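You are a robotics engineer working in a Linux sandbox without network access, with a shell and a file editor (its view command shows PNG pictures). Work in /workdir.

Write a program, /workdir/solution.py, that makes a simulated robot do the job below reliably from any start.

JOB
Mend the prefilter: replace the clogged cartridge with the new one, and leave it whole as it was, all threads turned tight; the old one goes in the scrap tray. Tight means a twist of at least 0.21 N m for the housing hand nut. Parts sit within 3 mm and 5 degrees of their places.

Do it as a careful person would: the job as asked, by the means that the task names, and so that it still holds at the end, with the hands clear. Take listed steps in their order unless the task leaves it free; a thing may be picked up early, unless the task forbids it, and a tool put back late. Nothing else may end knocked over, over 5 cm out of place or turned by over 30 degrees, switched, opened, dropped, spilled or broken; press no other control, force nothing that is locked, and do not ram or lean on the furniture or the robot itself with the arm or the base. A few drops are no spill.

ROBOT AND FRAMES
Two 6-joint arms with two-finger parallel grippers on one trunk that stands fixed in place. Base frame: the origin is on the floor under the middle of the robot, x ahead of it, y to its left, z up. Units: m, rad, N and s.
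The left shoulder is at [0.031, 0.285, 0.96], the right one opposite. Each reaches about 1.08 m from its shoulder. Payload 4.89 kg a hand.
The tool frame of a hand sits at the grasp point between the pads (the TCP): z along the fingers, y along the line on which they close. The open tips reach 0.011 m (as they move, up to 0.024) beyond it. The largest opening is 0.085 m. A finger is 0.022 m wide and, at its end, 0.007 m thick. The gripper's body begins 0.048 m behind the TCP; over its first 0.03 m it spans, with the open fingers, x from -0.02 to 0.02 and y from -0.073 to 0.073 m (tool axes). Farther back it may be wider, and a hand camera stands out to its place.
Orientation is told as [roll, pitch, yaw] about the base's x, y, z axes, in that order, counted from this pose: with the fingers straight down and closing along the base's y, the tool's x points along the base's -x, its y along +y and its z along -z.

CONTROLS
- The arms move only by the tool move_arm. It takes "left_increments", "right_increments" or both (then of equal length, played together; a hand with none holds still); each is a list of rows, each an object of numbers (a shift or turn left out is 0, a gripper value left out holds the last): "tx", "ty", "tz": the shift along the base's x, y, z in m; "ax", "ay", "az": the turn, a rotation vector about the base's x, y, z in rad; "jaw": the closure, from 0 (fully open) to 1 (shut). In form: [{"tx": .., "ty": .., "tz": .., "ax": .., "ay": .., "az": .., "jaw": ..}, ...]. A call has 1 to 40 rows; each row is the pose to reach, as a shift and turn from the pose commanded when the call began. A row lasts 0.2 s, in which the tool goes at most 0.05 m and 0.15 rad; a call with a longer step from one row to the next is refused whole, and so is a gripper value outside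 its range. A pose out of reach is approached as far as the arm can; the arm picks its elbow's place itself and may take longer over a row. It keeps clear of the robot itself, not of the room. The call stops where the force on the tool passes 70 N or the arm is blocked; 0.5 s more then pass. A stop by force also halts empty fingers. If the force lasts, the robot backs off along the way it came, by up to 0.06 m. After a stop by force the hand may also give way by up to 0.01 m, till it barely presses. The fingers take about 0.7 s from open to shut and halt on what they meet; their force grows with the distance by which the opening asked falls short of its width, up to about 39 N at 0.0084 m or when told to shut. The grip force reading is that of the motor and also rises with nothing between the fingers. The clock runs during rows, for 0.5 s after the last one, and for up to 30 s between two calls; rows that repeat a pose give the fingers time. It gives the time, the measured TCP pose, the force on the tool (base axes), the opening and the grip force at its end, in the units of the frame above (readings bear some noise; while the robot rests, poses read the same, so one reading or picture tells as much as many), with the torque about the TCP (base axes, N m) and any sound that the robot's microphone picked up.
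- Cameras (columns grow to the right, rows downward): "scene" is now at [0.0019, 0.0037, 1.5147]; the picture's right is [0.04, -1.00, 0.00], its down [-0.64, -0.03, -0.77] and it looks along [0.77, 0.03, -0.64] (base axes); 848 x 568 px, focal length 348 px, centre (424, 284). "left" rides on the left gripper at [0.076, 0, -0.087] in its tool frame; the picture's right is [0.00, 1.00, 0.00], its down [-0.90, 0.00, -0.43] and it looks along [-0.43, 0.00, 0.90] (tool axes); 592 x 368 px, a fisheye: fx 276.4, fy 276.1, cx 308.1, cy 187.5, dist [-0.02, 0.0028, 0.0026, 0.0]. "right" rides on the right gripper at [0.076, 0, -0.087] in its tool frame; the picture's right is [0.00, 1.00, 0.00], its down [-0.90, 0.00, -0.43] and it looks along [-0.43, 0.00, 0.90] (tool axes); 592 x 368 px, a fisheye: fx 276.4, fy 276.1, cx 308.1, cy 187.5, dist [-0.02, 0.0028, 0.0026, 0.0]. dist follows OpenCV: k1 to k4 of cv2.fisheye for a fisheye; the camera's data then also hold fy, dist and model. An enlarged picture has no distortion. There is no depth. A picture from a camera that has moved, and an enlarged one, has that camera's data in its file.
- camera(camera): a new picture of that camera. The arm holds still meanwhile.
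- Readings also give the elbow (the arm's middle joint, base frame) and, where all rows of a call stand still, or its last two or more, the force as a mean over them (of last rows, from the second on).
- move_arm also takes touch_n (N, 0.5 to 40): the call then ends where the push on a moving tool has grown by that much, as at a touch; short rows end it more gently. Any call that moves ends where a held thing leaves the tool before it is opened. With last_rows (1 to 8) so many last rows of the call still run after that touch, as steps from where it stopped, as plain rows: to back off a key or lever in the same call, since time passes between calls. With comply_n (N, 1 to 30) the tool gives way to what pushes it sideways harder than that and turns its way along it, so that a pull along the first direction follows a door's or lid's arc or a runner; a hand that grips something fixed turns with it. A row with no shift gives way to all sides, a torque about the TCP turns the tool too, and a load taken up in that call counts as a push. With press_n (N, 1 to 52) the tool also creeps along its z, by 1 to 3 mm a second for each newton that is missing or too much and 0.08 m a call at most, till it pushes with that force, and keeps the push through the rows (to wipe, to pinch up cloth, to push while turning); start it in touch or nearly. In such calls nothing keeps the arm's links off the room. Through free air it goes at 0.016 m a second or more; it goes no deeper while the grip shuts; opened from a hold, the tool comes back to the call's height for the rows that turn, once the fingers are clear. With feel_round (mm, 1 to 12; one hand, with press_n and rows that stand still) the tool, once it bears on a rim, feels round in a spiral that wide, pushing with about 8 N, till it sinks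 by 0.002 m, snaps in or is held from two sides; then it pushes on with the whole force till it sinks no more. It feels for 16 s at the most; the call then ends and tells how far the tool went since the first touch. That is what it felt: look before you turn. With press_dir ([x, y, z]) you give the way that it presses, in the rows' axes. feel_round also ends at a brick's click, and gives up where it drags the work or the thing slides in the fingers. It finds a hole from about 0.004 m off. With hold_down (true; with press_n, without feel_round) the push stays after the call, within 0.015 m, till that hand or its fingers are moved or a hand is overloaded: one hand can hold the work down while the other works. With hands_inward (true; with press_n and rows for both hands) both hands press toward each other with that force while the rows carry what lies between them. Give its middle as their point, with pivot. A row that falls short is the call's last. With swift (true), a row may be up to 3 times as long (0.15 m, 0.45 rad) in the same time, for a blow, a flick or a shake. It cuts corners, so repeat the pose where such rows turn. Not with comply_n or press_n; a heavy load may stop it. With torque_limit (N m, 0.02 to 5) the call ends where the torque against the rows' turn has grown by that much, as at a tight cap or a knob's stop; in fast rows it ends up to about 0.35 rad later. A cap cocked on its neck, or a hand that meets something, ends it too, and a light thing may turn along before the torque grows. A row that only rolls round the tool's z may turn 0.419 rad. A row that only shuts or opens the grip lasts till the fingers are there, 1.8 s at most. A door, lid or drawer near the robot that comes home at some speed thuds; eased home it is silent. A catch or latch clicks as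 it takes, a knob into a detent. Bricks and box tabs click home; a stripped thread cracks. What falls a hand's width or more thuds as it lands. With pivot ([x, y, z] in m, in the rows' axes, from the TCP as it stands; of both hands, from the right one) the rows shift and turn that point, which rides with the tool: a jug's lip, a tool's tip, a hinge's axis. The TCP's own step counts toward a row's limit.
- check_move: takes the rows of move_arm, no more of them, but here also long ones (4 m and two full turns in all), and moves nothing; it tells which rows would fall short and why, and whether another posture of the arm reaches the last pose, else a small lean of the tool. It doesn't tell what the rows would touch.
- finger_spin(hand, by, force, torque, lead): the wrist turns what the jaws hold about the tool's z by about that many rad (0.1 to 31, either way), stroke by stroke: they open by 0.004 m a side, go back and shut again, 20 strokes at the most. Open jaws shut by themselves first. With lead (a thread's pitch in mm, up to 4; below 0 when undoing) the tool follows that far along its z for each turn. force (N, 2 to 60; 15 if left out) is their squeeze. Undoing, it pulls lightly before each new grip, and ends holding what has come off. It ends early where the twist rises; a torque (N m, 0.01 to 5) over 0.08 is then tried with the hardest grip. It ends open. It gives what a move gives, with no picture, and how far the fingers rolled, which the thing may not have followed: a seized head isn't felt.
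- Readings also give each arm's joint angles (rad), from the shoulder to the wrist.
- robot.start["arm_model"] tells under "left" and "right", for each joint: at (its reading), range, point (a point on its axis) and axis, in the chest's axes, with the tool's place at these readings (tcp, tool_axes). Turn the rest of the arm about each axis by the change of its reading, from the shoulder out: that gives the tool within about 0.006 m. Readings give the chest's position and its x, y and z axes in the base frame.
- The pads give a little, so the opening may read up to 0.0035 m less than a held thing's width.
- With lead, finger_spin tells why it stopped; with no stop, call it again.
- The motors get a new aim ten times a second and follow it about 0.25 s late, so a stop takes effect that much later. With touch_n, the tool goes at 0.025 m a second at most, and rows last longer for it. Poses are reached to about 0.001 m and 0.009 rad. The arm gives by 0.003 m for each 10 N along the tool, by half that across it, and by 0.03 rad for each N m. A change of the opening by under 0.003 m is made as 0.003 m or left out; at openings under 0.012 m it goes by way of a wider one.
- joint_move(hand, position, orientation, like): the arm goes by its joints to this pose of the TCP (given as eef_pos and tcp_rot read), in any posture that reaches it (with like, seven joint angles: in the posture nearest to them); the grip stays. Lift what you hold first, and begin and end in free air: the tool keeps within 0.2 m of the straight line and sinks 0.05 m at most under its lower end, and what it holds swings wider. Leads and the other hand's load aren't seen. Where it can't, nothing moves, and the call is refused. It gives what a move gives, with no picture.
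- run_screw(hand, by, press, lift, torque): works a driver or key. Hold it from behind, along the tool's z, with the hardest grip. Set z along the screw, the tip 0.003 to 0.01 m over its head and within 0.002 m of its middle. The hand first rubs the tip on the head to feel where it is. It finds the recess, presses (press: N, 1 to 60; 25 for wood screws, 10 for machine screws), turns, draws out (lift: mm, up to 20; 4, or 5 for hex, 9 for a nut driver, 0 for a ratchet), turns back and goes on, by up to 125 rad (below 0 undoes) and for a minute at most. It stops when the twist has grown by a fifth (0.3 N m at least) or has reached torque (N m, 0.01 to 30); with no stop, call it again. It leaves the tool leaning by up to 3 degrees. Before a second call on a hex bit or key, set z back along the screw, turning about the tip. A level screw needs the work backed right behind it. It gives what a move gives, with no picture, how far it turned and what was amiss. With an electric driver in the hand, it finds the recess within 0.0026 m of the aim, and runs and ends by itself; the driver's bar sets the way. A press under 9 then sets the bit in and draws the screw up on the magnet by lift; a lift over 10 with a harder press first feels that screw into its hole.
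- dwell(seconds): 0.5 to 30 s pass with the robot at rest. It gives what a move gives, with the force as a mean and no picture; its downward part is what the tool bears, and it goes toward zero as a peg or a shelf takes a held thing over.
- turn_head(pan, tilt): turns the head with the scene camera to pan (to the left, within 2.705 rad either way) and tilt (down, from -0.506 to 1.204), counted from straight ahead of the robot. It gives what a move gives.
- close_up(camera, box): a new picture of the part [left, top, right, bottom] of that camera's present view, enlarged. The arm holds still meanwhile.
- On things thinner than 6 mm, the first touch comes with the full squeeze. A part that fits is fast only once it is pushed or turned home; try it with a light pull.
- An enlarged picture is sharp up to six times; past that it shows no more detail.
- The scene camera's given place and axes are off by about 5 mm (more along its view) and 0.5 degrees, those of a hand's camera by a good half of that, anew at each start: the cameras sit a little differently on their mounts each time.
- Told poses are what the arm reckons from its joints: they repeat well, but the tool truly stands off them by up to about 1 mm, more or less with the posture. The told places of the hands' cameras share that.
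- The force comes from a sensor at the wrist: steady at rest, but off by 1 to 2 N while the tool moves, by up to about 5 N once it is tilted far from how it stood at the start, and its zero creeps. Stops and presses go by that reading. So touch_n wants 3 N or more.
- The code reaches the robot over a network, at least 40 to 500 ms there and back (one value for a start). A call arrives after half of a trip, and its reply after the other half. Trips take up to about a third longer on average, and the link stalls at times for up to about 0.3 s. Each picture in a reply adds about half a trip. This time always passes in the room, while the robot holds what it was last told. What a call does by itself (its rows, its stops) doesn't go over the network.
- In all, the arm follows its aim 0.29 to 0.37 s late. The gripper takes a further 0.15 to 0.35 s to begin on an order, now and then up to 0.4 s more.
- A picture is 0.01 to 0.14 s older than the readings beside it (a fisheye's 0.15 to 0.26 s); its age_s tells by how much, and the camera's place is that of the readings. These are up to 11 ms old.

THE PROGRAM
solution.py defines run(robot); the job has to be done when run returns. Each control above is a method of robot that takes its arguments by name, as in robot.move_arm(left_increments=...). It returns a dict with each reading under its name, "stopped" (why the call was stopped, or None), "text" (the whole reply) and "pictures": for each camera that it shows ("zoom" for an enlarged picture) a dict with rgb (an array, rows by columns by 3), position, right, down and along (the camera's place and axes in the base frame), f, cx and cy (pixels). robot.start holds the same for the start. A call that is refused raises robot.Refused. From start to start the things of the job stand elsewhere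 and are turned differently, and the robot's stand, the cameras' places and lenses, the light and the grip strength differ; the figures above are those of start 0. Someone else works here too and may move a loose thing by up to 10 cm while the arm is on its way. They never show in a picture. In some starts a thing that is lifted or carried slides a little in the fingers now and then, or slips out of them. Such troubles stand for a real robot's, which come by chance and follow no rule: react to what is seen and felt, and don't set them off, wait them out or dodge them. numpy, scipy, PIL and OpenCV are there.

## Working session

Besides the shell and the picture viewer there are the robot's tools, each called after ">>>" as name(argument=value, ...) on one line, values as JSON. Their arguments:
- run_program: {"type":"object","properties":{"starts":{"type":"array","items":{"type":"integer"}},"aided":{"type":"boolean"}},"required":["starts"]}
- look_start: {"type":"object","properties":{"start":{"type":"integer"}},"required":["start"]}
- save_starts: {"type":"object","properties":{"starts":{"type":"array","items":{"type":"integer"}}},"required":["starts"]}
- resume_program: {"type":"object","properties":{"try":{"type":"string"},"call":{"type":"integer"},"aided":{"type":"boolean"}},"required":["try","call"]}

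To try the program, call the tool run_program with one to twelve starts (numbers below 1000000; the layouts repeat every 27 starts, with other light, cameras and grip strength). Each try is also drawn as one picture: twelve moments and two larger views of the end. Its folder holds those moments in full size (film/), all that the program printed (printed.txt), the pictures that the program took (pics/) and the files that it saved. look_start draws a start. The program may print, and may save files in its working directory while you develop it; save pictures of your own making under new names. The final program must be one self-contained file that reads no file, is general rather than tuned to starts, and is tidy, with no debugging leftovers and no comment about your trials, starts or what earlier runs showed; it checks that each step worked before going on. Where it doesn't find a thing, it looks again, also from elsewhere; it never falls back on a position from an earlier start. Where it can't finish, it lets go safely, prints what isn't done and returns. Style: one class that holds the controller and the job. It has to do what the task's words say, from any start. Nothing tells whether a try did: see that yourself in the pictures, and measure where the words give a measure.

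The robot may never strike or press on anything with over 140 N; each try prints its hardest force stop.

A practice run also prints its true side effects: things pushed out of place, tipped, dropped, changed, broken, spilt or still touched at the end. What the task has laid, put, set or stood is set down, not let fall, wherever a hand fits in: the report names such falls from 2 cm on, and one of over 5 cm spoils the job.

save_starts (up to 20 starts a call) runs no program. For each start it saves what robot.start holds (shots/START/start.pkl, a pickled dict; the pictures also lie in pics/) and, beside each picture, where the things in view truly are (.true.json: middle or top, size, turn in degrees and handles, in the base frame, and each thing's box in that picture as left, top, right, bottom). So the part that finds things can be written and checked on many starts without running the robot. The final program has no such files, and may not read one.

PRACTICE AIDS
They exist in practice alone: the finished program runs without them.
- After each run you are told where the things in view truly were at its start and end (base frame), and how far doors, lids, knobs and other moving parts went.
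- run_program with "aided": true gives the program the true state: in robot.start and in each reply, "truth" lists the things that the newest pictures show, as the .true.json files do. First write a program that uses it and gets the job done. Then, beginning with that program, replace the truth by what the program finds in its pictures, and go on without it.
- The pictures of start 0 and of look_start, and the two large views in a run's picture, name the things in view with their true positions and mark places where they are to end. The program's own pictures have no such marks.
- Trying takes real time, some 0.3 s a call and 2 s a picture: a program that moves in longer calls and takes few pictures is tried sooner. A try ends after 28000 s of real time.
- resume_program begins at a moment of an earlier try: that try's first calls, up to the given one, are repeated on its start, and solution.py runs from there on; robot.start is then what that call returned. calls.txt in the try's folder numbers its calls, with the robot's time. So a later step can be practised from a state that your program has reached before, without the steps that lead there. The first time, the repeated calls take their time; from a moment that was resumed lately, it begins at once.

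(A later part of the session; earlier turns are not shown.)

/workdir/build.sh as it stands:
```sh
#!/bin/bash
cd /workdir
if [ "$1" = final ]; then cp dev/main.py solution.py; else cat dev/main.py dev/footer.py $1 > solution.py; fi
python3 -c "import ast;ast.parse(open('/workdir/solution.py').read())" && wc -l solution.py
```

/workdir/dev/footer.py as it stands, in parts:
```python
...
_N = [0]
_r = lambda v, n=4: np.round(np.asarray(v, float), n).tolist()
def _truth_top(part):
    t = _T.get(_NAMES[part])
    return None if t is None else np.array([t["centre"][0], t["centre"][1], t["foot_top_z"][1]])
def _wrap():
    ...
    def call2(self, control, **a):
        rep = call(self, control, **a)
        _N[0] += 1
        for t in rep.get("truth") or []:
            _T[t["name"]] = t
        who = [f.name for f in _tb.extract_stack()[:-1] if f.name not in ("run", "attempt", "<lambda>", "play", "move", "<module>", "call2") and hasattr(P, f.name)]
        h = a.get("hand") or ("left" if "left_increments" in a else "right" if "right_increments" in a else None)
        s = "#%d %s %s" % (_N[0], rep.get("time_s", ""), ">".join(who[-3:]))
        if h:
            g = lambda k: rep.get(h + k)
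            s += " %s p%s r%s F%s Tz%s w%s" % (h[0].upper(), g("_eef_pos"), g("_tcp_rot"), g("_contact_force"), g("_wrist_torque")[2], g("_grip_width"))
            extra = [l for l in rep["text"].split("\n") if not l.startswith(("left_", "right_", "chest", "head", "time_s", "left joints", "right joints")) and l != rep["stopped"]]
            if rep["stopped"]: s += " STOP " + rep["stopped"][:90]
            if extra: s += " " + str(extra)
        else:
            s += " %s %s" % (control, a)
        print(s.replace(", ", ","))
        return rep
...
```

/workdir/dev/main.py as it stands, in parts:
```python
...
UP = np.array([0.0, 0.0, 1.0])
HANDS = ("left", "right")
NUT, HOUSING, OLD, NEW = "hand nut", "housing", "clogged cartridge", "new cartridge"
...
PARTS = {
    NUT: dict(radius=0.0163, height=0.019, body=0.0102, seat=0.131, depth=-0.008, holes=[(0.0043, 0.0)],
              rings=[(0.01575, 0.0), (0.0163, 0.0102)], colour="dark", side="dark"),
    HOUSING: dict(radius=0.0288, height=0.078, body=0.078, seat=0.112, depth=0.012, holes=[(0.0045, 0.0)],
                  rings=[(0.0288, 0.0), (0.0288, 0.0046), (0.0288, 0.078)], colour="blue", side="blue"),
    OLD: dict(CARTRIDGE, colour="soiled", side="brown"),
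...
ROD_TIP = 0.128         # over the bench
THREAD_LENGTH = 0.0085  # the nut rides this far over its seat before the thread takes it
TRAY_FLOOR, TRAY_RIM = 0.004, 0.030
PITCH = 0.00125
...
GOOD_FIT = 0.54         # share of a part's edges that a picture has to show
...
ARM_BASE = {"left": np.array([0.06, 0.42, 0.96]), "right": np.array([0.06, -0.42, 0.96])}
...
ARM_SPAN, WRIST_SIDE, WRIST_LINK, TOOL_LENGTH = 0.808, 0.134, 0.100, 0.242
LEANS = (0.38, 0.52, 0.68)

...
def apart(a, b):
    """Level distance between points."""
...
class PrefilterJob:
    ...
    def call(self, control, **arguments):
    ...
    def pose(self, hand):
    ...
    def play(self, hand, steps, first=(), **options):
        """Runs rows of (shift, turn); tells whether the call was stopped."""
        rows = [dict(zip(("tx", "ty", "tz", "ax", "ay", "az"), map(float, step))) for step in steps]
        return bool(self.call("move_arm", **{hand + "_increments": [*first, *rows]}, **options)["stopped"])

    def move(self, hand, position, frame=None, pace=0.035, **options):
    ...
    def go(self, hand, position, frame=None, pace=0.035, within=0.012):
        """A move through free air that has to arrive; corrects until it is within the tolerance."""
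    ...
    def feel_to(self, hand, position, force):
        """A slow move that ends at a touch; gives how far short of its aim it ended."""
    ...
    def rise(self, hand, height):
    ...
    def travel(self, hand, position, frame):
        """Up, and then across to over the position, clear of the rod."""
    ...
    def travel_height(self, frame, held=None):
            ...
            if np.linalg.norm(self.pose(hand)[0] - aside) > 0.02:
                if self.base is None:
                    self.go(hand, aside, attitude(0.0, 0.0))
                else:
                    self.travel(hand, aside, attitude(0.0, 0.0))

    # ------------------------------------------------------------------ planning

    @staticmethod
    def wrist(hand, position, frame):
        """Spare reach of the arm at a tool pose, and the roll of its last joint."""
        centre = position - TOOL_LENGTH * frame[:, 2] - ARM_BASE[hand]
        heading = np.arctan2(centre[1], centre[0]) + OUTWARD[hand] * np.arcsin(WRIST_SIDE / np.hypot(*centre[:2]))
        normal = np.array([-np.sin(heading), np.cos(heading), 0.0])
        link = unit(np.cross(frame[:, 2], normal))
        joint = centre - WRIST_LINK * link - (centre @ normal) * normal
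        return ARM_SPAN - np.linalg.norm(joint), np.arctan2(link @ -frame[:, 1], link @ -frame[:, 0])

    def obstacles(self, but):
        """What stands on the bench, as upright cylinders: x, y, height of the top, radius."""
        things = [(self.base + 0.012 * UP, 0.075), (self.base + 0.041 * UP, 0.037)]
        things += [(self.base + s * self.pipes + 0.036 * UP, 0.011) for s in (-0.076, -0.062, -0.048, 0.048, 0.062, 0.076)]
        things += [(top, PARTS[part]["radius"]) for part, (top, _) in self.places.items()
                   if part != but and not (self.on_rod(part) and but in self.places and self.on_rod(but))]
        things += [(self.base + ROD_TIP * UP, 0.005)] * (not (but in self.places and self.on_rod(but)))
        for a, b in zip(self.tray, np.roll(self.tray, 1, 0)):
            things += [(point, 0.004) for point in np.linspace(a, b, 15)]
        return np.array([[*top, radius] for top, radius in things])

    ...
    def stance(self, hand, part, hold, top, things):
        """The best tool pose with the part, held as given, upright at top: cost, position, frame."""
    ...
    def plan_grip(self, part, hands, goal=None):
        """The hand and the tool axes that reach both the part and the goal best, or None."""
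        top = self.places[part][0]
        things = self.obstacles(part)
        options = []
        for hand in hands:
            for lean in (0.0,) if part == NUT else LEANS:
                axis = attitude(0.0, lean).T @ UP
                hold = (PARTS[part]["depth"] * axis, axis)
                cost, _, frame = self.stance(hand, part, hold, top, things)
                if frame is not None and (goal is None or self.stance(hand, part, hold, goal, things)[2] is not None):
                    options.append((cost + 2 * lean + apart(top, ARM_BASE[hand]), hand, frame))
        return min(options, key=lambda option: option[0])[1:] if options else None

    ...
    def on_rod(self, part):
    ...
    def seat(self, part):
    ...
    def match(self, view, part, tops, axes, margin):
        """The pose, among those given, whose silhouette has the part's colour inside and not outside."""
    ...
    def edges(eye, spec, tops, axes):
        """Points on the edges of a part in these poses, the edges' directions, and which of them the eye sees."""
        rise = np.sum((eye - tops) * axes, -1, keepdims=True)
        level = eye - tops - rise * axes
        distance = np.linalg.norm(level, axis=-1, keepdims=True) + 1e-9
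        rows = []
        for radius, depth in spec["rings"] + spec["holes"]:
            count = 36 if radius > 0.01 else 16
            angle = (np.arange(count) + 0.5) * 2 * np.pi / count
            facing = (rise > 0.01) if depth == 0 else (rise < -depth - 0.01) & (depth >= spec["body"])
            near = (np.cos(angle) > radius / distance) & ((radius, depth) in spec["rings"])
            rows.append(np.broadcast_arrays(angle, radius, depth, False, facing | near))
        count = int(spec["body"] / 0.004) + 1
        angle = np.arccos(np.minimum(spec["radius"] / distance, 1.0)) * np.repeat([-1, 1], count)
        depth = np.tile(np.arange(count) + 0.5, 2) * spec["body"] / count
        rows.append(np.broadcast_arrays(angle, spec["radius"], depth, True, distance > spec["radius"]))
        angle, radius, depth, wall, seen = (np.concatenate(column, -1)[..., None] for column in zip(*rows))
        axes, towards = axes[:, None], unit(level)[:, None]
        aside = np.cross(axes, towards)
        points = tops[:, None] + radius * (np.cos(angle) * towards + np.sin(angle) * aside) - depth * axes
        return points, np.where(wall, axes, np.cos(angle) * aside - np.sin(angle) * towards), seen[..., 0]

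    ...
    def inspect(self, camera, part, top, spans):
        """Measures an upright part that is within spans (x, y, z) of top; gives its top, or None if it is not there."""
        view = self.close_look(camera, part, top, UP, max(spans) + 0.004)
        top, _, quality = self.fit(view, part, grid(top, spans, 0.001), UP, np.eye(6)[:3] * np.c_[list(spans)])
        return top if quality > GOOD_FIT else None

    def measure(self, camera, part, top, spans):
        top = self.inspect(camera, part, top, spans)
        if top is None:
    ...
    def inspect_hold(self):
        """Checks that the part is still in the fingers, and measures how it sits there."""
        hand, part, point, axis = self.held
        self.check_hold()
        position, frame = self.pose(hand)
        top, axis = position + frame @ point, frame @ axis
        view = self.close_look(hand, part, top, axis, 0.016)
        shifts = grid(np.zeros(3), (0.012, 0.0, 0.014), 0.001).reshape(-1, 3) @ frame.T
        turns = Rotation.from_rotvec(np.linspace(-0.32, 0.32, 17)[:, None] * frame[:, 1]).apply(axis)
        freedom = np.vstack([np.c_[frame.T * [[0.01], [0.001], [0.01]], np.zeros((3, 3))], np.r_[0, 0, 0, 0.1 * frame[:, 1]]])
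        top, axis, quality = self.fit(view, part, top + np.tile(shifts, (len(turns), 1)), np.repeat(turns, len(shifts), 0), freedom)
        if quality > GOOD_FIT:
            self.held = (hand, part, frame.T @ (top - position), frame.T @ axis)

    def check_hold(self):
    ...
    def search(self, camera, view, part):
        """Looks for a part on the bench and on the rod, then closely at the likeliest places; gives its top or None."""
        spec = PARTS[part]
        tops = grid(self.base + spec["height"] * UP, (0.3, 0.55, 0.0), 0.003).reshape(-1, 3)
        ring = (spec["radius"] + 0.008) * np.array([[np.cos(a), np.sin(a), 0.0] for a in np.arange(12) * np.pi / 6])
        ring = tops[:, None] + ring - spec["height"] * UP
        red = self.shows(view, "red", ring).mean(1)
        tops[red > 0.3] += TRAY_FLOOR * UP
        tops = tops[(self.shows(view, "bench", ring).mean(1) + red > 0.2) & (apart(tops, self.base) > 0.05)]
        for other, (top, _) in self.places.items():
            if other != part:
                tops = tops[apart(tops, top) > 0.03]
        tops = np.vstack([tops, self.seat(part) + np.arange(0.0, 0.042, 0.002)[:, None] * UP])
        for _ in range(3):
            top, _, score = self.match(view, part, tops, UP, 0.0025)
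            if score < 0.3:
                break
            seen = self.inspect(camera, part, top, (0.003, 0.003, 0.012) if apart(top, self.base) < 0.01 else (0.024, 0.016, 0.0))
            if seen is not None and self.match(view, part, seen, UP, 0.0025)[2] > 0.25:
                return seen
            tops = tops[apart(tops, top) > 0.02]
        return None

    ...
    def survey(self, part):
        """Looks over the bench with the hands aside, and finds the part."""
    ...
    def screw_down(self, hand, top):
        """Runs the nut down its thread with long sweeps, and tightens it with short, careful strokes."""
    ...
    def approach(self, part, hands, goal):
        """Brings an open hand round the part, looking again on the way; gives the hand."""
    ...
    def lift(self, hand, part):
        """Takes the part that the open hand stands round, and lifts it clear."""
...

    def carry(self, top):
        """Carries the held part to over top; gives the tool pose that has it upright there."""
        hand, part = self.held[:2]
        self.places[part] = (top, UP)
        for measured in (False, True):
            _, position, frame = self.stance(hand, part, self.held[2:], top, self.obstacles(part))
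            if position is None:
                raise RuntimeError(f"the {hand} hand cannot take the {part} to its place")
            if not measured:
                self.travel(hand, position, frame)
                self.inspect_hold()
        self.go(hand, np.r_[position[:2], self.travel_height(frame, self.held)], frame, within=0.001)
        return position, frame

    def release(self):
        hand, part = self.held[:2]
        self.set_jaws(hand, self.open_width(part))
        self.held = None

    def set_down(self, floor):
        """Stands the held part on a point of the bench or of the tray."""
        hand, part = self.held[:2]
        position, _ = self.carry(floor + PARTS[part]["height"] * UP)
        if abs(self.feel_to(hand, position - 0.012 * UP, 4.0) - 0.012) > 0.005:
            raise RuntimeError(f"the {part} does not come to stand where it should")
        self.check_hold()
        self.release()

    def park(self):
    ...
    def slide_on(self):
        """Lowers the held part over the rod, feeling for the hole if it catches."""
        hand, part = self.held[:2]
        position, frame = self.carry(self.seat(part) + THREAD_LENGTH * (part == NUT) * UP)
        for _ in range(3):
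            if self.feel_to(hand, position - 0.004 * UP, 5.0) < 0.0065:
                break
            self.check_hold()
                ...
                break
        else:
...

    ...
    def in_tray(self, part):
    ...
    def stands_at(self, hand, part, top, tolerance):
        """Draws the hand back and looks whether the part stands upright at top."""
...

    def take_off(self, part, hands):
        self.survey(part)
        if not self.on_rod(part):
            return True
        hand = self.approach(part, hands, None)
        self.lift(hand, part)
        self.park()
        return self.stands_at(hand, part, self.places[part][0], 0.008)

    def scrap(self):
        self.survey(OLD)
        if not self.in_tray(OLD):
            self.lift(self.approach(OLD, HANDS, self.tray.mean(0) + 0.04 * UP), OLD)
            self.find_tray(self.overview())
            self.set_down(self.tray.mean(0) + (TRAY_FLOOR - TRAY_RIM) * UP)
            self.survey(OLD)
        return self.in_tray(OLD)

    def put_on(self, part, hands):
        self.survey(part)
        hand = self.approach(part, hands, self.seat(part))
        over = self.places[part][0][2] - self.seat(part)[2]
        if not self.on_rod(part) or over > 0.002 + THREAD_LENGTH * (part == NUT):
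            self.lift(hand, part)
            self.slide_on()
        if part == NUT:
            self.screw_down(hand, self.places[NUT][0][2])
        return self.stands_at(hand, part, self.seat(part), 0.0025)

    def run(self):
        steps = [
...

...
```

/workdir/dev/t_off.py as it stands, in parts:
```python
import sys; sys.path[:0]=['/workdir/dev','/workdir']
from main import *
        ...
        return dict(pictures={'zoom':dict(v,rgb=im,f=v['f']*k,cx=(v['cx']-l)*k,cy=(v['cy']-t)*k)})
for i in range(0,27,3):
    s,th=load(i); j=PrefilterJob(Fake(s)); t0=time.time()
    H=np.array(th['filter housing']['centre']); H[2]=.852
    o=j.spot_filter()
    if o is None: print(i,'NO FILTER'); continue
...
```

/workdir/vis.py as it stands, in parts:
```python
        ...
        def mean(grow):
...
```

```bash
cd /workdir && for i in 0 1 2 3 4 5 6 7 8 9 10 11; do echo "== $i"; grep -E "^Could|left the tool|thud|sound" runs/013_start$i/printed.txt | cut -c1-260 | head -7; done
```

```text
== 0
== 1
== 2
== 3
== 4
== 5
#176 340.3 lift>rise>go L p[0.7378,0.0297,0.9383] r[0.003,-0.38,-0.52] F[-0.1,0.2,0.0] Tz0.02 w0.0256 STOP stopped in row 6 (left hand): the held thing left the tool; the commanded pose is now the 
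Could not yet put the housing back: the left arm was stopped: stopped in row 6 (left hand): the held thing left the tool; the commanded pose is now the measured one
#177 341.7 let_go>rise>go L p[0.7378,0.0295,0.9497] r[0.003,-0.38,-0.52] F[0.1,-0.2,0.1] Tz0.06 w0.0 ['heard: thud,thud']
Could not yet put the housing back: the housing is not in the fingers
Could not yet put the housing back: the housing is not to be seen
Could not yet put the housing back: the housing is not to be seen
Could not yet put the housing back: the housing is not to be seen
== 6
== 7
Could not yet fit the new cartridge: the right camera does not find the new cartridge where it should be
#156 288.0 carry>travel>go R p[0.7499,-0.0599,0.9379] r[0.002,-0.375,0.484] F[1.0,-1.9,-0.4] Tz0.09 w0.0 STOP stopped in row 7 (right hand): the held thing left the tool; the commanded pose is now the
Could not yet fit the new cartridge: the right arm was stopped: stopped in row 7 (right hand): the held thing left the tool; the commanded pose is now the measured one
#157 289.5 let_go>set_jaws R p[0.7503,-0.06,0.9378] r[0.002,-0.375,0.484] F[0.7,-1.9,-1.1] Tz0.08 w0.016 ['heard: thud,thud']
Could not yet fit the new cartridge: the new cartridge is not to be seen
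Could not yet fit the new cartridge: the new cartridge is not to be seen
Could not yet fit the new cartridge: the new cartridge is not to be seen
== 8
Could not yet put the housing back: the left camera does not find the housing where it should be
== 9
#121 250.2 lift>rise>go L p[0.8509,0.0393,0.9311] r[-0.004,-0.379,-0.44] F[-0.2,0.4,0.7] Tz-0.01 w0.0207 STOP stopped in row 5 (left hand): the held thing left the tool; the commanded pose is now the 
Could not yet put the clogged cartridge in the scrap tray: the left arm was stopped: stopped in row 5 (left hand): the held thing left the tool; the commanded pose is now the measured one
Could not yet put the clogged cartridge in the scrap tray: the clogged cartridge is not in the fingers
== 10
== 11
#44 74.2 lift>rise>go L p[0.8003,0.0412,0.9433] r[-0.005,-0.374,-0.473] F[0.6,0.4,-0.3] Tz-0.03 w0.0 STOP stopped in row 5 (left hand): the held thing left the tool; the commanded pose is now the 
Could not yet take the housing off: the left arm was stopped: stopped in row 5 (left hand): the held thing left the tool; the commanded pose is now the measured one
Could not yet take the housing off: the left arm was stopped: stopped in row 4 (left hand): the force on the tool passed its limit at 94 N (the readings are from after the stop); the commanded pose is now the measured one
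#60 103.2 let_go>rise>go L p[0.7983,0.0405,0.9448] r[-0.002,-0.358,-0.48] F[0.5,0.4,0.3] Tz-0.03 w0.0452 STOP stopped in row 5 (left hand): the held thing left the tool; the commanded pose is now the  ['stops so far: 1,the hardest at 94 N']
Could not yet take the housing off: the left arm was stopped: stopped in row 5 (left hand): the held thing left the tool; the commanded pose is now the measured one
Could not yet take the housing off: the housing is not in the fingers
#79 135.9 lift>rise>go R p[0.7999,0.0417,0.9437] r[0.004,-0.382,0.558] F[-0.5,1.3,1.1] Tz-0.07 w0.0 STOP stopped in row 5 (right hand): the held thing left the tool; the commanded pose is now the ['stops so far: 1,the hardest at 94 N']
```

```bash
cd /workdir && sed -n '/^#2[5-9] /,/^#69 /p' runs/013_start11/printed.txt | sed "s/\['stops so far.*//" | cut -c1-230 | head -75
```

```text
#25  inspect>close_look>look close_up {'camera': 'right','box': [241,48,376,194]}
     fit housing [0.7993, 0.0421, 0.8534] axis [0.0, 0.0] q 0.61 moved [-1.0, 1.3, 0.4] ERR [-0.7, 2.1, 1.4] tilt 0
     calibrate right [-0.46, 1.57, -0.26] base [0.8002, 0.0408, 0.741]
Done: check the second hand's camera
#26 47.6 rest>travel>go R p[0.5103,-0.3899,1.1204] r[0.0,0.004,-0.003] F[-0.4,-0.3,0.1] Tz0.0 w0.0851
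#27  viewpoints>overview>look close_up {'camera': 'scene','box': [213,241,601,356]}
     tray True [0.763, 0.212, 0.771] [0.141, 0.144] [0.76, 0.211, 0.755] pipes [0.03, -1.0, 0.0]
     match new cartridge [0.7252, -0.0972, 0.805] [0.0, 0.0, 1.0] score 0.98 err [0.2, -0.2, 1.0]
#28  inspect>close_look>look close_up {'camera': 'scene','box': [436,277,486,327]}
     fit new cartridge [0.7261, -0.0975, 0.805] axis [0.0, 0.0] q 0.71 moved [0.9, -0.3, 0.0] ERR [1.1, -0.5, 1.0] tilt 0
     match new cartridge [0.7261, -0.0975, 0.805] [0.0, 0.0, 1.0] score 0.98 err [1.1, -0.5, 1.0]
     match hand nut [0.8002, 0.0408, 0.872] [0.0, 0.0, 1.0] score 0.62 err [0.2, 0.8, 1.0]
#29  inspect>close_look>look close_up {'camera': 'scene','box': [395,247,445,297]}
     fit hand nut [0.7818, 0.0403, 0.8865] axis [0.0, 0.0] q 0.80 moved [-18.4, -0.5, 14.5] ERR [-18.2, 0.3, 15.5] tilt 0
     match hand nut [0.7818, 0.0403, 0.8865] [0.0, 0.0, 1.0] score 0.55 err [-18.2, 0.3, 15.5]
Done: undo the hand nut
#30  viewpoints>overview>look close_up {'camera': 'scene','box': [213,241,601,356]}
     tray True [0.763, 0.212, 0.771] [0.141, 0.144] [0.76, 0.211, 0.755] pipes [0.03, -1.0, 0.0]
     match new cartridge [0.7252, -0.0972, 0.805] [0.0, 0.0, 1.0] score 0.98 err [0.2, -0.2, 1.0]
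#31  inspect>close_look>look close_up {'camera': 'scene','box': [436,277,486,327]}
     fit new cartridge [0.726, -0.0974, 0.805] axis [0.0, 0.0] q 0.72 moved [0.8, -0.2, 0.0] ERR [1.0, -0.4, 1.0] tilt 0
     match new cartridge [0.726, -0.0974, 0.805] [0.0, 0.0, 1.0] score 0.98 err [1.0, -0.4, 1.0]
     match hand nut [0.8002, 0.0408, 0.872] [0.0, 0.0, 1.0] score 0.63 err [0.2, 0.8, 1.0]
#32  inspect>close_look>look close_up {'camera': 'scene','box': [395,247,445,297]}
     fit hand nut [0.7848, 0.0404, 0.8842] axis [0.0, 0.0] q 0.79 moved [-15.4, -0.4, 12.2] ERR [-15.2, 0.4, 13.2] tilt 0
     match hand nut [0.7848, 0.0404, 0.8842] [0.0, 0.0, 1.0] score 0.57 err [-15.2, 0.4, 13.2]
     match housing [0.8002, 0.0408, 0.857] [0.0, 0.0, 1.0] score 0.90 err [0.2, 0.8, 5.0]
#33  inspect>close_look>look close_up {'camera': 'scene','box': [390,248,440,298]}
     fit housing [0.7994, 0.0406, 0.8547] axis [0.0, 0.0] q 0.61 moved [-0.8, -0.2, -2.3] ERR [-0.6, 0.6, 2.7] tilt 0
     match housing [0.7994, 0.0406, 0.8547] [0.0, 0.0, 1.0] score 0.86 err [-0.6, 0.6, 2.7]
#34 54.4 take_off>approach>set_jaws L p[0.5099,0.3899,1.1203] r[-0.007,0.002,0.0] F[0.0,-0.2,0.1] Tz-0.02 w0.0763
#35 58.7 approach>travel>go L p[0.7993,0.0403,0.9232] r[0.002,-0.38,-0.468] F[0.6,0.5,0.7] Tz-0.04 w0.0763
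#36 60.4 approach>descend>feel_to L p[0.7997,0.0403,0.9099] r[0.002,-0.382,-0.468] F[0.2,0.3,0.8] Tz-0.03 w0.0763
#37  inspect>close_look>look close_up {'camera': 'left','box': [232,42,398,219]}
     fit housing [0.8, 0.041, 0.853] axis [0.0, 0.0] q 0.66 moved [0.6, 0.4, -1.7] ERR [-0.0, 1.0, 1.0] tilt 0
#38 62.8 take_off>approach>go L p[0.7995,0.0416,0.9089] r[0.002,-0.382,-0.476] F[0.6,0.2,0.7] Tz-0.03 w0.0763
#39 66.6 approach>descend>feel_to L p[0.8002,0.0413,0.841] r[0.002,-0.382,-0.476] F[0.4,0.3,0.5] Tz-0.01 w0.0763
#40  inspect>close_look>look close_up {'camera': 'left','box': [218,92,423,317]}
     fit housing [0.7999, 0.0413, 0.8529] axis [0.0, 0.0] q 0.63 moved [-0.1, 0.2, -0.1] ERR [-0.1, 1.3, 0.9] tilt 0
#41 68.8 take_off>approach>go L p[0.8001,0.0402,0.8399] r[0.002,-0.382,-0.476] F[0.4,0.5,0.7] Tz-0.04 w0.0763
#42 70.2 take_off>approach>go L p[0.8002,0.0412,0.8411] r[-0.003,-0.374,-0.474] F[0.5,0.4,0.5] Tz-0.03 w0.0763
#43 72.3 take_off>lift>set_jaws L p[0.8001,0.0411,0.8412] r[-0.003,-0.374,-0.474] F[0.8,0.3,0.8] Tz-0.06 w0.058
#44 74.2 lift>rise>go L p[0.8003,0.0412,0.9433] r[-0.005,-0.374,-0.473] F[0.6,0.4,-0.3] Tz-0.03 w0.0 STOP stopped in row 5 (left hand): the held thing left the tool; the commanded pose is now the 
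Could not yet take the housing off: the left arm was stopped: stopped in row 5 (left hand): the held thing left the tool; the commanded pose is now the measured one
#45 78.4 rest>travel>go L p[0.5095,0.3902,1.1205] r[0.0,-0.005,0.002] F[0.0,-0.3,0.3] Tz-0.02 w0.0
#46  viewpoints>overview>look close_up {'camera': 'scene','box': [213,241,601,356]}
     tray True [0.763, 0.212, 0.771] [0.141, 0.144] [0.76, 0.211, 0.755] pipes [0.03, -1.0, 0.0]
     match new cartridge [0.7252, -0.0972, 0.805] [0.0, 0.0, 1.0] score 0.98 err [0.2, -0.2, 1.0]
#47  inspect>close_look>look close_up {'camera': 'scene','box': [436,277,486,327]}
     fit new cartridge [0.726, -0.0974, 0.805] axis [0.0, 0.0] q 0.71 moved [0.8, -0.2, 0.0] ERR [1.0, -0.4, 1.0] tilt 0
     match new cartridge [0.726, -0.0974, 0.805] [0.0, 0.0, 1.0] score 0.99 err [1.0, -0.4, 1.0]
     match hand nut [0.8002, 0.0408, 0.872] [0.0, 0.0, 1.0] score 0.63 err [0.2, 0.8, 1.0]
#48  inspect>close_look>look close_up {'camera': 'scene','box': [395,247,445,297]}
     fit hand nut [0.7824, 0.0403, 0.8861] axis [0.0, 0.0] q 0.79 moved [-17.9, -0.5, 14.1] ERR [-17.6, 0.3, 15.1] tilt 0
     match hand nut [0.7824, 0.0403, 0.8861] [0.0, 0.0, 1.0] score 0.56 err [-17.6, 0.3, 15.1]
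     match housing [0.8002, 0.0408, 0.857] [0.0, 0.0, 1.0] score 0.89 err [0.2, 1.8, 5.0]
#49  inspect>close_look>look close_up {'camera': 'scene','box': [390,248,440,298]}
     fit housing [0.7972, 0.04, 0.8553] axis [0.0, 0.0] q 0.61 moved [-3.1, -0.8, -1.7] ERR [-2.8, 1.0, 3.3] tilt 0
     match housing [0.7972, 0.04, 0.8553] [0.0, 0.0, 1.0] score 0.81 err [-2.8, 1.0, 3.3]
#50 83.3 take_off>approach>set_jaws L p[0.5099,0.3902,1.1202] r[0.0,0.002,0.002] F[0.0,0.0,0.4] Tz0.0 w0.0763
#51 87.5 approach>travel>go L p[0.7973,0.0395,0.9239] r[0.0,-0.38,-0.478] F[0.4,0.5,0.4] Tz-0.03 w0.0763
#52 89.2 approach>descend>feel_to L p[0.7972,0.0401,0.9088] r[0.0,-0.38,-0.478] F[0.3,0.9,0.8] Tz-0.04 w0.0763
#53  inspect>close_look>look close_up {'camera': 'left','box': [231,44,398,221]}
     fit housing [0.7997, 0.0404, 0.8526] axis [0.0, 0.0] q 0.63 moved [2.5, 0.4, -2.7] ERR [-0.3, 1.4, 0.6] tilt 0
#54 91.5 take_off>approach>go L p[0.7996,0.0401,0.9094] r[0.0,-0.38,-0.478] F[0.0,0.5,0.5] Tz-0.03 w0.0763
#55 95.3 approach>descend>feel_to L p[0.7995,0.0406,0.8405] r[0.0,-0.38,-0.478] F[0.2,0.3,0.6] Tz-0.02 w0.0763
#56  inspect>close_look>look close_up {'camera': 'left','box': [219,93,424,317]}
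     fit housing [0.7996, 0.0404, 0.8531] axis [0.0, 0.0] q 0.65 moved [-0.1, -0.0, 0.5] ERR [-0.4, 1.4, 1.1] tilt 0
#57 97.5 take_off>approach>go L p[0.8006,0.0405,0.8409] r[0.0,-0.38,-0.478] F[0.3,0.4,0.5] Tz-0.01 w0.0763
#58 99.8 take_off>lift>set_jaws L p[0.8003,0.04,0.8412] r[-0.002,-0.38,-0.475] F[0.7,-2.5,0.8] Tz0.07 w0.0576
#59 101.4 lift>rise>go L p[0.7992,0.0404,0.8585] r[0.0,-0.361,-0.487] F[2.2,0.7,6.3] Tz-0.24 w0.0572 STOP stopped in row 4 (left hand): the force on the tool passed its limit at 94 N (the readings 
Could not yet take the housing off: the left arm was stopped: stopped in row 4 (left hand): the force on the tool passed its limit at 94 N (the readings are from after the stop); the commanded pose is now the measured one
#60 103.2 let_go>rise>go L p[0.7983,0.0405,0.9448] r[-0.002,-0.358,-0.48] F[0.5,0.4,0.3] Tz-0.03 w0.0452 STOP stopped in row 5 (left hand): the held thing left the tool; the commanded pose is now the  
Could not yet take the housing off: the left arm was stopped: stopped in row 5 (left hand): the held thing left the tool; the commanded pose is now the measured one
#61 104.7 let_go>rise>go L p[0.7981,0.0402,0.9511] r[0.0,-0.36,-0.482] F[0.3,0.6,0.3] Tz-0.06 w0.0 
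```

```bash
cd /workdir && grep -E "^#(17[3-9]|18[0-3]) " runs/013_start5/printed.txt | cut -c1-200; grep -E "housing.*err" runs/013_start5/printed.txt | tail -22 | head -4; echo; grep -E "^#(15[2-9]) " runs/013_start7/printed.txt | cut -c1-200;  grep -A14 "^#157 " runs/013_start7/printed.txt | grep "new cart" | cut -c1-200; ls runs/013_start7/pics | tail -70 | head -30 | tr '\n' ' '
```

```text
#173 335.3 put_on>approach>go L p[0.7388,0.0294,0.806] r[0.003,-0.379,-0.529] F[0.3,-0.3,0.1] Tz0.05 w0.0751
#174 336.6 put_on>approach>go L p[0.7376,0.0294,0.8057] r[0.004,-0.379,-0.52] F[0.3,0.3,0.1] Tz0.01 w0.0751
#175 338.6 put_on>lift>set_jaws L p[0.7376,0.0294,0.8052] r[0.004,-0.379,-0.52] F[0.6,0.0,0.2] Tz0.03 w0.058
#176 340.3 lift>rise>go L p[0.7378,0.0297,0.9383] r[0.003,-0.38,-0.52] F[-0.1,0.2,0.0] Tz0.02 w0.0256 STOP stopped in row 6 (left hand): the held thing left the tool; the commanded pose is now the 
#177 341.7 let_go>rise>go L p[0.7378,0.0295,0.9497] r[0.003,-0.38,-0.52] F[0.1,-0.2,0.1] Tz0.06 w0.0 ['heard: thud,thud']
#178  let_go>overview>look close_up {'camera': 'scene','box': [171,224,598,348]}
#179 343.9 carry>travel>go L p[0.7659,0.2012,0.9503] r[0.0,-0.384,-0.302] F[0.2,-0.3,0.5] Tz0.06 w0.0
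#180 345.3 let_go>set_jaws L p[0.766,0.2012,0.9503] r[0.0,-0.384,-0.302] F[0.2,-0.4,0.6] Tz0.07 w0.0161
#181 348.6 rest>travel>go L p[0.5094,0.3897,1.1191] r[0.002,0.002,0.0] F[0.3,0.2,0.1] Tz0.02 w0.0161
#182  viewpoints>overview>look close_up {'camera': 'scene','box': [171,224,598,348]}
#183  inspect>close_look>look close_up {'camera': 'scene','box': [367,284,417,334]}
     match housing [0.7368, 0.0301, 0.8181] [0.0, 0.0, 1.0] score 0.90 err [-0.2, 0.1, 0.1]
     match housing [0.7393, 0.0295, 0.8181] [0.0, 0.0, 1.0] score 0.89 err [2.3, -0.5, 0.1]
     match housing [0.7368, 0.0302, 0.8181] [0.0, 0.0, 1.0] score 0.90 err [-0.2, 0.2, 0.1]
     match housing [0.7393, 0.0295, 0.8181] [0.0, 0.0, 1.0] score 0.89 err [2.3, -0.5, 0.1]

#152 280.3 put_on>approach>go R p[0.7082,-0.2623,0.7947] r[0.0,-0.384,0.242] F[0.8,-0.9,0.1] Tz0.04 w0.0612
#153 281.6 put_on>approach>go R p[0.7075,-0.2613,0.7941] r[0.002,-0.377,0.243] F[0.4,-1.8,-0.2] Tz0.07 w0.0612
#154 283.7 put_on>lift>set_jaws R p[0.7075,-0.2613,0.7941] r[0.002,-0.377,0.241] F[0.3,-1.9,-0.2] Tz0.07 w0.0433
#155 286.0 lift>rise>go R p[0.7075,-0.2611,0.9382] r[0.002,-0.377,0.241] F[0.5,-1.5,-1.7] Tz0.05 w0.0433
#156 288.0 carry>travel>go R p[0.7499,-0.0599,0.9379] r[0.002,-0.375,0.484] F[1.0,-1.9,-0.4] Tz0.09 w0.0 STOP stopped in row 7 (right hand): the held thing left the tool; the commanded pose is now the
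#157 289.5 let_go>set_jaws R p[0.7503,-0.06,0.9378] r[0.002,-0.375,0.484] F[0.7,-1.9,-1.1] Tz0.08 w0.016 ['heard: thud,thud']
#158 293.2 rest>travel>go R p[0.5093,-0.3898,1.1197] r[0.0,-0.002,0.002] F[-0.7,-0.7,-0.3] Tz0.0 w0.016
#159  viewpoints>overview>look close_up {'camera': 'scene','box': [210,241,696,390]}
     match new cartridge [0.9692, -0.0957, 0.8045] [0.0, 0.0, 1.0] score 0.44 err [424.2, -454.7, 756.5]
     fit new cartridge [0.9893, -0.0886, 0.8045] axis [0.0, 0.0] q 0.27 moved [20.1, 7.1, 0.0] ERR [444.3, -447.6, 756.5] tilt 90
     match new cartridge [0.8072, 0.1953, 0.8085] [0.0, 0.0, 1.0] score 0.42 err [262.2, -163.7, 760.5]
     fit new cartridge [0.7837, 0.1889, 0.8085] axis [0.0, 0.0] q 0.13 moved [-23.6, -6.4, -0.0] ERR [238.7, -170.1, 760.5] tilt 90
     match new cartridge [0.9932, 0.2823, 0.8045] [0.0, 0.0, 1.0] score 0.36 err [448.2, -76.7, 756.5]
     fit new cartridge [0.9912, 0.2667, 0.8045] axis [0.0, 0.0] q 0.13 moved [-2.0, -15.6, 0.0] ERR [446.2, -92.3, 756.5] tilt 90
236_left.json 236_left.png 237_zoom.json 237_zoom.png 238_zoom.json 238_zoom.png 239_zoom.json 239_zoom.png 242_right.json 242_right.png 243_zoom.json 243_zoom.png 244_zoom.json 244_zoom.png 245_zoom.json 245_zoom.png 247_right.json 247_right.png 248_zoom.json 248_zoom.png 249_zoom.json 249_zoom.png 250_zoom.json 250_zoom.png 252_zoom.json 252_zoom.png 253_zoom.json 253_zoom.png 254_zoom.json 254_zoom.png 
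```

View /workdir/runs/013_start7/film.png

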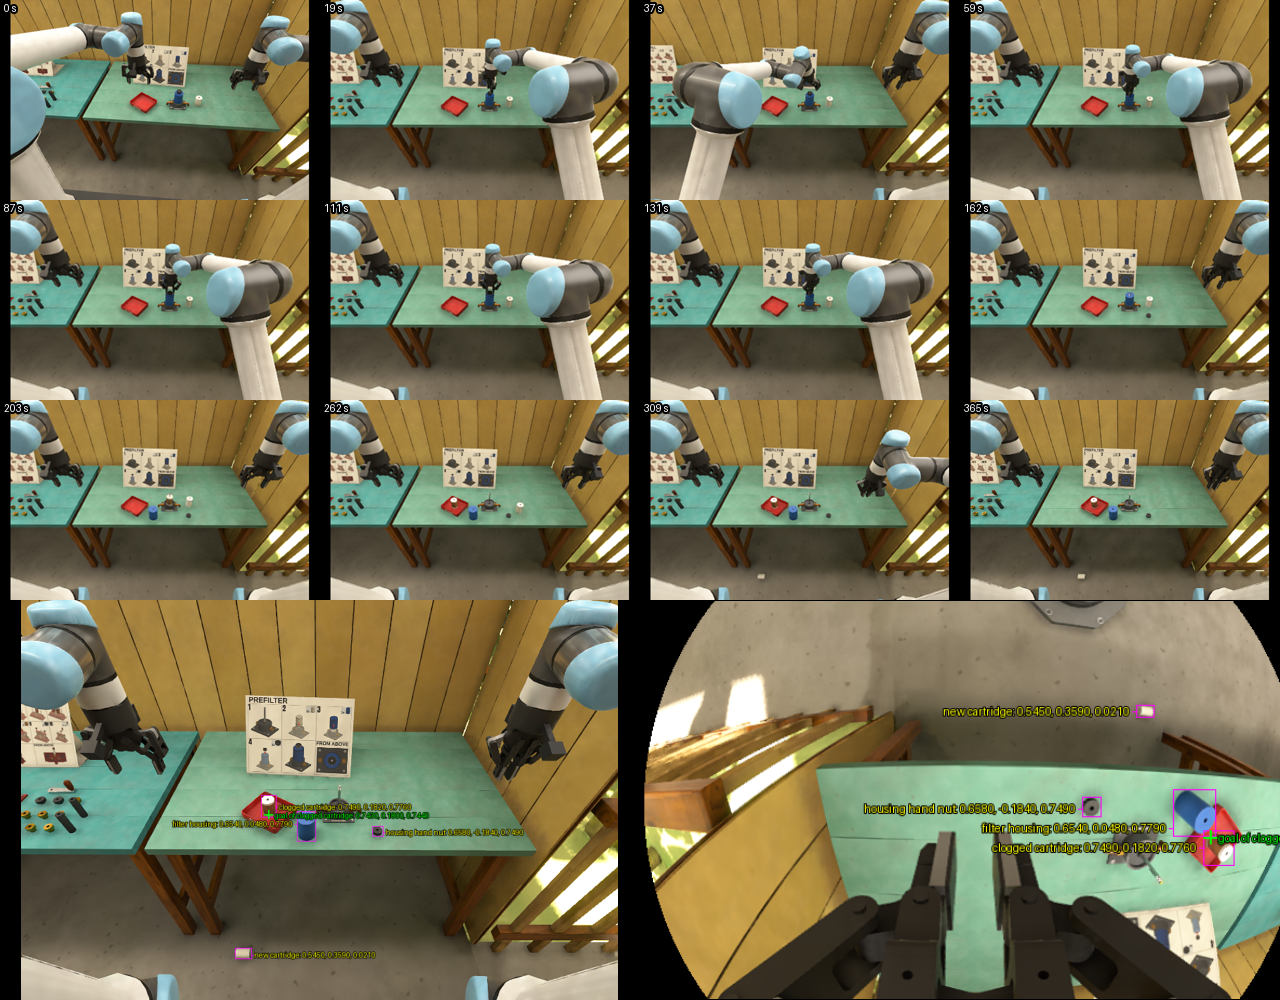

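```bash
cd /workdir && cat > dev/stats.py <<'E'
import re,sys,glob,collections,numpy as np
R=collections.defaultdict(list)
for run in sys.argv[1:]:
    f=glob.glob(run+'/log.txt') or glob.glob(run+'/*/log.txt') or [run+'/printed.txt']
    for l in open(f[0]):
        if l.startswith('#') and ('close_up' in l or ' camera {' in l):
            ctx=l.split()[1].split('>')[0]; cam='scene' if 'scene' in l else 'hand'
        m=re.match(r'\s+fit (.*?) (\[.*?\]) axis (\[.*?\]) q (\S+).*ERR (\[.*?\]) tilt (\S+)',l)
        if m:
            p=np.array(eval(m.group(2))); e=np.array(eval(m.group(5))); true=p-e/1e3
            near=np.linalg.norm(e)<30 or ctx=='spot_filter'
            part=m.group(1).split()[-1] if m.group(1)!='clogged cartridge' else 'old'
            R[cam,ctx,part,'high' if true[2]>.83 else 'low',near].append([float(m.group(4)),*e])
for k in sorted(R):
    a=np.array(R[k]); print(*k,len(a),'q',np.round(np.percentile(a[:,0],[0,10,50,100]),2), *(['mean',np.round(a[:,1:].mean(0),1),'max',np.abs(a[:,1:]).max(0)] if k[-1] else []))
E
python3 dev/stats.py runs/013_start{0,1,2,3,4,5,6,7,8,9,10,11}; grep -h -m1 -A0 "fit housing" runs/013_start*/printed.txt | sed 's/.*q /q /' ; grep -h "calibrate [lr]" runs/013_start*/printed.txt | awk 'NR%2==0' | sed 's/.*base//'
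```

```text
hand inspect cartridge high True 10 q [0.68 0.68 0.7  0.72] mean [-0.2  0.2 -0.1] max [1.7 1.9 1.4]
hand inspect cartridge low False 35 q [0.06 0.14 0.2  0.45]
hand inspect cartridge low True 22 q [0.76 0.78 0.81 0.84] mean [ 0.2  0.3 -0.3] max [2.  1.2 1.2]
hand inspect housing high True 61 q [0.6  0.63 0.69 0.78] mean [-0.4  0.6  0.5] max [4.3 4.9 7.1]
hand inspect housing low False 1 q [0.2 0.2 0.2 0.2]
hand inspect housing low True 31 q [0.79 0.81 0.85 0.89] mean [-0.1 -0.  -0.1] max [1.2 1.6 1.1]
hand inspect nut high True 55 q [0.76 0.79 0.82 0.85] mean [ 0.   0.1 -0. ] max [4.6 3.5 6. ]
hand inspect nut low True 29 q [0.77 0.77 0.8  0.84] mean [-0.1  0.2 -0.2] max [1.1 1.1 1.7]
hand inspect old high True 25 q [0.7  0.72 0.74 0.78] mean [ 0.2 -0.1 -0.3] max [1.6 1.1 3.2]
hand inspect_hold cartridge high True 10 q [0.68 0.71 0.75 0.82] mean [ 0.4  0.4 -0.5] max [1.5 1.6 1.6]
hand inspect_hold housing high True 20 q [0.78 0.8  0.84 0.88] mean [ 0.3 -0.1 -0.4] max [1.5 1.1 1.4]
hand inspect_hold nut high True 20 q [0.6  0.74 0.78 0.84] mean [-0.1  0.1 -0.2] max [1.9 1.4 2.2]
hand inspect_hold old high True 11 q [0.81 0.81 0.84 0.88] mean [ 0.5 -0.  -0.4] max [1.6 0.7 1.5]
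scene inspect cartridge low False 9 q [0.13 0.13 0.23 0.48]
scene inspect cartridge low True 73 q [0.7  0.7  0.73 0.75] mean [-0.2  0.1  0.1] max [3.4 1.7 1. ]
scene inspect housing high True 14 q [0.61 0.61 0.76 0.8 ] mean [-0.8  0.2  1.1] max [4.  1.  4.9]
scene inspect housing low True 49 q [0.76 0.77 0.83 0.88] mean [ 0.6 -0.1  0.1] max [3.2 3.  0.5]
scene inspect nut high True 27 q [0.79 0.8  0.84 0.87] mean [-6.9  0.1  5.7] max [18.7  1.7 15.9]
scene inspect nut low True 72 q [0.78 0.79 0.83 0.85] mean [-0.1  0.5  0.1] max [2.  1.4 0.5]
scene inspect old high True 12 q [0.69 0.71 0.74 0.78] mean [ 3.6 -0.1 -2.6] max [7.2 1.5 6.1]
scene inspect old low True 49 q [0.75 0.75 0.76 0.81] mean [1.1 0.2 0.1] max [2.8 2.5 0.5]
scene spot_filter housing high True 12 q [0.61 0.62 0.68 0.72] mean [ 0.8 -1.5  0.4] max [20.5 14.9 11.9]
q 0.71 moved [13.0, -2.0, -12.0] ERR [-2.1, -5.7, 1.3] tilt 0
--
q 0.66 moved [-27.4, 1.1, 26.7] ERR [-1.4, 5.6, -4.6] tilt 0
--
q 0.61 moved [-69.8, 11.8, 63.5] ERR [-2.0, -10.8, -0.2] tilt 0
--
q 0.61 moved [-5.6, -1.1, 0.8] ERR [20.5, -7.0, 4.0] tilt 0
--
q 0.67 moved [-61.3, -9.2, 47.7] ERR [-1.6, 14.9, 2.9] tilt 0
--
q 0.68 moved [-61.0, 4.9, 52.2] ERR [-4.4, 1.9, -5.6] tilt 0
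--
q 0.70 moved [-63.1, 3.6, 58.8] ERR [-1.2, -2.7, -11.9] tilt 0
--
q 0.68 moved [-43.4, -5.5, 34.3] ERR [8.9, -6.4, 5.9] tilt 0
--
q 0.67 moved [-64.0, 1.3, 60.7] ERR [-6.8, 3.9, 8.3] tilt 0
--
q 0.72 moved [-50.3, 3.1, 47.0] ERR [4.2, -4.9, -2.1] tilt 0
--
q 0.67 moved [-79.1, -3.0, 65.6] ERR [-3.1, 0.2, 4.5] tilt 0
--
q 0.70 moved [-63.8, -4.2, 51.0] ERR [-1.4, -6.9, 1.7] tilt 0
 [0.8498, -0.0104, 0.7401]
 [0.7997, -0.0097, 0.7399]
 [0.8001, -0.1099, 0.7404]
 [0.8002, 0.0408, 0.741]
 [0.8497, 0.0905, 0.7395]
 [0.8498, -0.0598, 0.7405]
 [0.7498, -0.0606, 0.7399]
 [0.8503, 0.0895, 0.7401]
 [0.7499, -0.0101, 0.7401]
 [0.7502, -0.0597, 0.7405]
 [0.8001, 0.0408, 0.7398]
 [0.8503, 0.0398, 0.74]
```

```bash
cd /workdir && cat > dev/ed.py <<'E'
class Ed:
    def __init__(s,f='/workdir/dev/main.py'): s.f=f; s.s=open(f).read()
    def sub(s,a,b,new):
        assert s.s.count(a)==1,(a,s.s.count(a))
        i=s.s.index(a); j=s.s.index(b,i+1); s.s=s.s[:i]+new+s.s[j:]
    def rep(s,a,b):
        assert s.s.count(a)==1,(a,s.s.count(a)); s.s=s.s.replace(a,b)
    def save(s): open(s.f,'w').write(s.s)
E
python3 - <<'E'
import sys; sys.path[:0]=['/workdir/dev']
from ed import Ed
e=Ed()
e.rep("LEANS = (0.38, 0.52, 0.68)","LEANS = (0.0, 0.08, 0.16, 0.26, 0.38, 0.52, 0.68)")
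e.rep("options.append((cost + 2 * lean + apart(top, ARM_BASE[hand]), hand, frame))","options.append((cost + 8 * lean + apart(top, ARM_BASE[hand]), hand, frame))")
e.rep('''        return bool(self.call("move_arm", **{hand + "_increments": [*first, *rows]}, **options)["stopped"])
''','''        stopped = self.call("move_arm", **{hand + "_increments": [*first, *rows]}, **options)["stopped"]
        if self.held and "left the tool" in (stopped or ""):
            part, self.held = self.held[1], None
            raise RuntimeError(f"the {part} has slipped out of the fingers")
        return bool(stopped)
''')
e.rep('''    @staticmethod
    def edges(eye, spec, tops, axes):''','''    def edges(self, eye, spec, tops, axes):''')
e.rep('''        return points, np.where(wall, axes,''','''        if self.base is not None:
            seen[(apart(points, self.base) < CUP_RADIUS) & (points[..., 2] < self.base[2] + CUP_RIM)] = False
        return points, np.where(wall, axes,''')
e.rep("TRAY_FLOOR, TRAY_RIM","CUP_RADIUS, CUP_RIM = 0.036, 0.041\nTRAY_FLOOR, TRAY_RIM")
e.rep("(self.base + 0.041 * UP, 0.037)]","(self.base + CUP_RIM * UP, CUP_RADIUS)]")
e.rep("        return top if quality > GOOD_FIT else None\n\n    @staticmethod\n    def along_ray","        return top if quality > 0.8 * GOOD_FIT else None\n\n    @staticmethod\n    def along_ray")
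e.rep("(0.003, 0.003, 0.012) if apart(top, self.base) < 0.01","(0.0, 0.004, 0.012) if apart(top, self.base) < 0.01")
e.rep('''        self.check_hold()
        self.rise(hand, self.travel_height(self.pose(hand)[1], self.held))
        self.check_hold()
''','''            self.check_hold()
            if self.on_rod(part) and self.feel_to(hand, position + 0.015 * UP, 20.0) > 0.006:
                self.release()
                raise RuntimeError(f"the {part} is stuck")
        self.check_hold()
        self.rise(hand, self.travel_height(self.pose(hand)[1], self.held))
        self.check_hold()
''')
e.sub("    def carry(","    def release(",'''    def carry(self, top, gap):
        """Carries the held part until it hangs upright, gap short of top; gives the tool's place for top."""
        hand, part = self.held[:2]
        self.places[part] = (top, UP)
        for measured in (False, True):
            _, position, frame = self.stance(hand, part, self.held[2:], top, self.obstacles(part))
            if position is None:
                raise RuntimeError(f"the {hand} hand cannot take the {part} to its place")
            if not measured:
                self.travel(hand, position + gap * UP, frame)
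                if self.pose(hand)[0][2] > position[2] + gap + 0.01:
                    self.go(hand, position + gap * UP)
                self.inspect_hold()
        self.go(hand, position + gap * UP, frame, within=0.001 if self.on_rod(part) else 0.003)
        return position

''')
e.rep('position, _ = self.carry(floor + PARTS[part]["height"] * UP)','position = self.carry(floor + PARTS[part]["height"] * UP, 0.025)')
e.rep('''        position, frame = self.carry(self.seat(part) + THREAD_LENGTH * (part == NUT) * UP)
''','''        top = self.seat(part) + THREAD_LENGTH * (part == NUT) * UP
        position = self.carry(top, self.base[2] + ROD_TIP + 0.012 + PARTS[part]["height"] - top[2])
''')
e.sub("    def take_off(","    def run(",'''    def take_off(self, part, hands):
        self.survey(part)
        if not self.on_rod(part):
            return True
        hand = self.approach(part, hands, None)
        self.lift(hand, part)
        self.park()
        return self.stands_at(hand, part, self.places[part][0], 0.008)

    def scrap(self):
        self.survey(OLD)
        self.lift(self.approach(OLD, HANDS, self.tray.mean(0) + 0.04 * UP), OLD)
        self.set_down(self.tray.mean(0) + (TRAY_FLOOR - TRAY_RIM) * UP)
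        self.survey(OLD)
        return self.in_tray(OLD)

    def put_on(self, part, hands):
        self.survey(part)
        hand = self.approach(part, hands, self.seat(part))
        threaded = part == NUT and self.on_rod(NUT) and self.places[NUT][0][2] < self.seat(NUT)[2] + THREAD_LENGTH + 0.002
        if not threaded:
            self.lift(hand, part)
            self.slide_on()
        if part == NUT:
            self.screw_down(hand, self.places[NUT][0][2])
        return self.stands_at(hand, part, self.seat(part), 0.0025)

''')
e.save()
f=Ed('/workdir/dev/footer.py')
f.s=f.s.replace('print(','_log(')
f.rep("def _truth_top(part):",'''_LOG = open("log.txt", "w")
def _log(*a):
    _LOG.write(" ".join(map(str, a)) + "\\n"); _LOG.flush()
import builtins as _b
def print(*a):
    _log(*a)
    if not a[0].startswith("Done"): _b.print("#%d" % _N[0], " ".join(a)[:170])
def _truth_top(part):''')
f.rep('''l != rep["stopped"]]''','''l != rep["stopped"] and not l.startswith("stops so far")]''')
f.save()
E
sed -i 's/o=j.spot_filter()/o=j.spot_filter()/; s/range(0,27,3)/range(0,27,2)/' dev/t_off.py; python3 dev/t_off.py | sed 's/.*nut/nut/'; ./build.sh
```

```text
nut ('r', 0.48, 0.0) [-0.08 -0.13] hous ('r', 0.48, 0.08) cal [True, True] old ('l', -0.5, 0.08) new ('r', 0.3, 0.08) 1.9
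nut ('l', -0.4, 0.0) [-0.09  0.14] hous ('l', -0.4, 0.0) cal [True, True] old ('l', -0.4, 0.0) new ('r', 0.34, 0.26) 1.6
nut ('r', 0.48, 0.0) [-0.07 -0.16] hous ('r', 0.48, 0.0) cal [True, True] old ('l', -0.61, 0.0) new ('r', 0.19, 0.0) 1.7
nut ('r', 0.54, 0.0) [-0.08 -0.16] hous ('r', 0.54, 0.0) cal [True, True] old ('l', -0.56, 0.0) new ('r', 0.59, 0.0) 2.1
nut ('l', -0.47, 0.0) [-0.1   0.12] hous ('l', -0.47, 0.0) cal [True, True] old ('l', -0.47, 0.0) new ('r', 0.46, 0.0) 1.9
nut ('r', 0.4, 0.0) [-0.11  0.11] hous ('r', 0.4, 0.0) cal [True, True] old ('r', 0.4, 0.16) new ('r', 0.31, 0.0) 2.3
nut ('r', 0.45, 0.0) [-0.08 -0.15] hous ('r', 0.45, 0.0) cal [True, True] old ('l', -0.58, 0.0) new ('r', 0.21, 0.0) 1.6
nut ('r', 0.4, 0.0) [-0.12  0.02] hous ('r', 0.4, 0.0) cal [True, True] old ('r', 0.4, 0.08) new ('r', 0.27, 0.0) 1.7
nut ('r', 0.45, 0.0) [-0.11 -0.1 ] hous ('r', 0.45, 0.0) cal [True, True] old ('l', -0.58, 0.0) new ('r', 0.26, nan) 2.3
nut ('r', 0.43, 0.0) [-0.11 -0.12] hous ('r', 0.43, 0.0) cal [True, True] old ('r', 0.43, 0.26) new ('r', 0.19, 0.0) 1.8
nut ('r', 0.43, 0.0) [-0.12 -0.01] hous ('r', 0.43, 0.0) cal [True, True] old ('l', -0.55, 0.16) new ('r', 0.26, 0.0) 1.8
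nut ('r', 0.48, 0.0) [-0.07 -0.15] hous ('r', 0.48, 0.0) cal [True, True] old ('l', -0.61, 0.0) new ('r', 0.3, 0.0) 1.6
nut ('r', 0.51, 0.0) [-0.09 -0.12] hous ('r', 0.51, 0.0) cal [True, True] old ('l', -0.53, 0.0) new ('r', 0.34, 0.0) 1.9
nut ('r', 0.51, 0.0) [-0.09 -0.14] hous ('r', 0.51, 0.0) cal [True, True] old ('l', -0.53, 0.0) new ('r', 0.19, 0.0) 2.0
964 solution.py/workdir/dev/t_off.py:25: RuntimeWarning: invalid value encountered in arccos
  h,f=p; return h[0],round(float(np.arctan2(-f[1,0],-f[0,0])),2),round(float(np.arccos(-f[2,2])),2)
```

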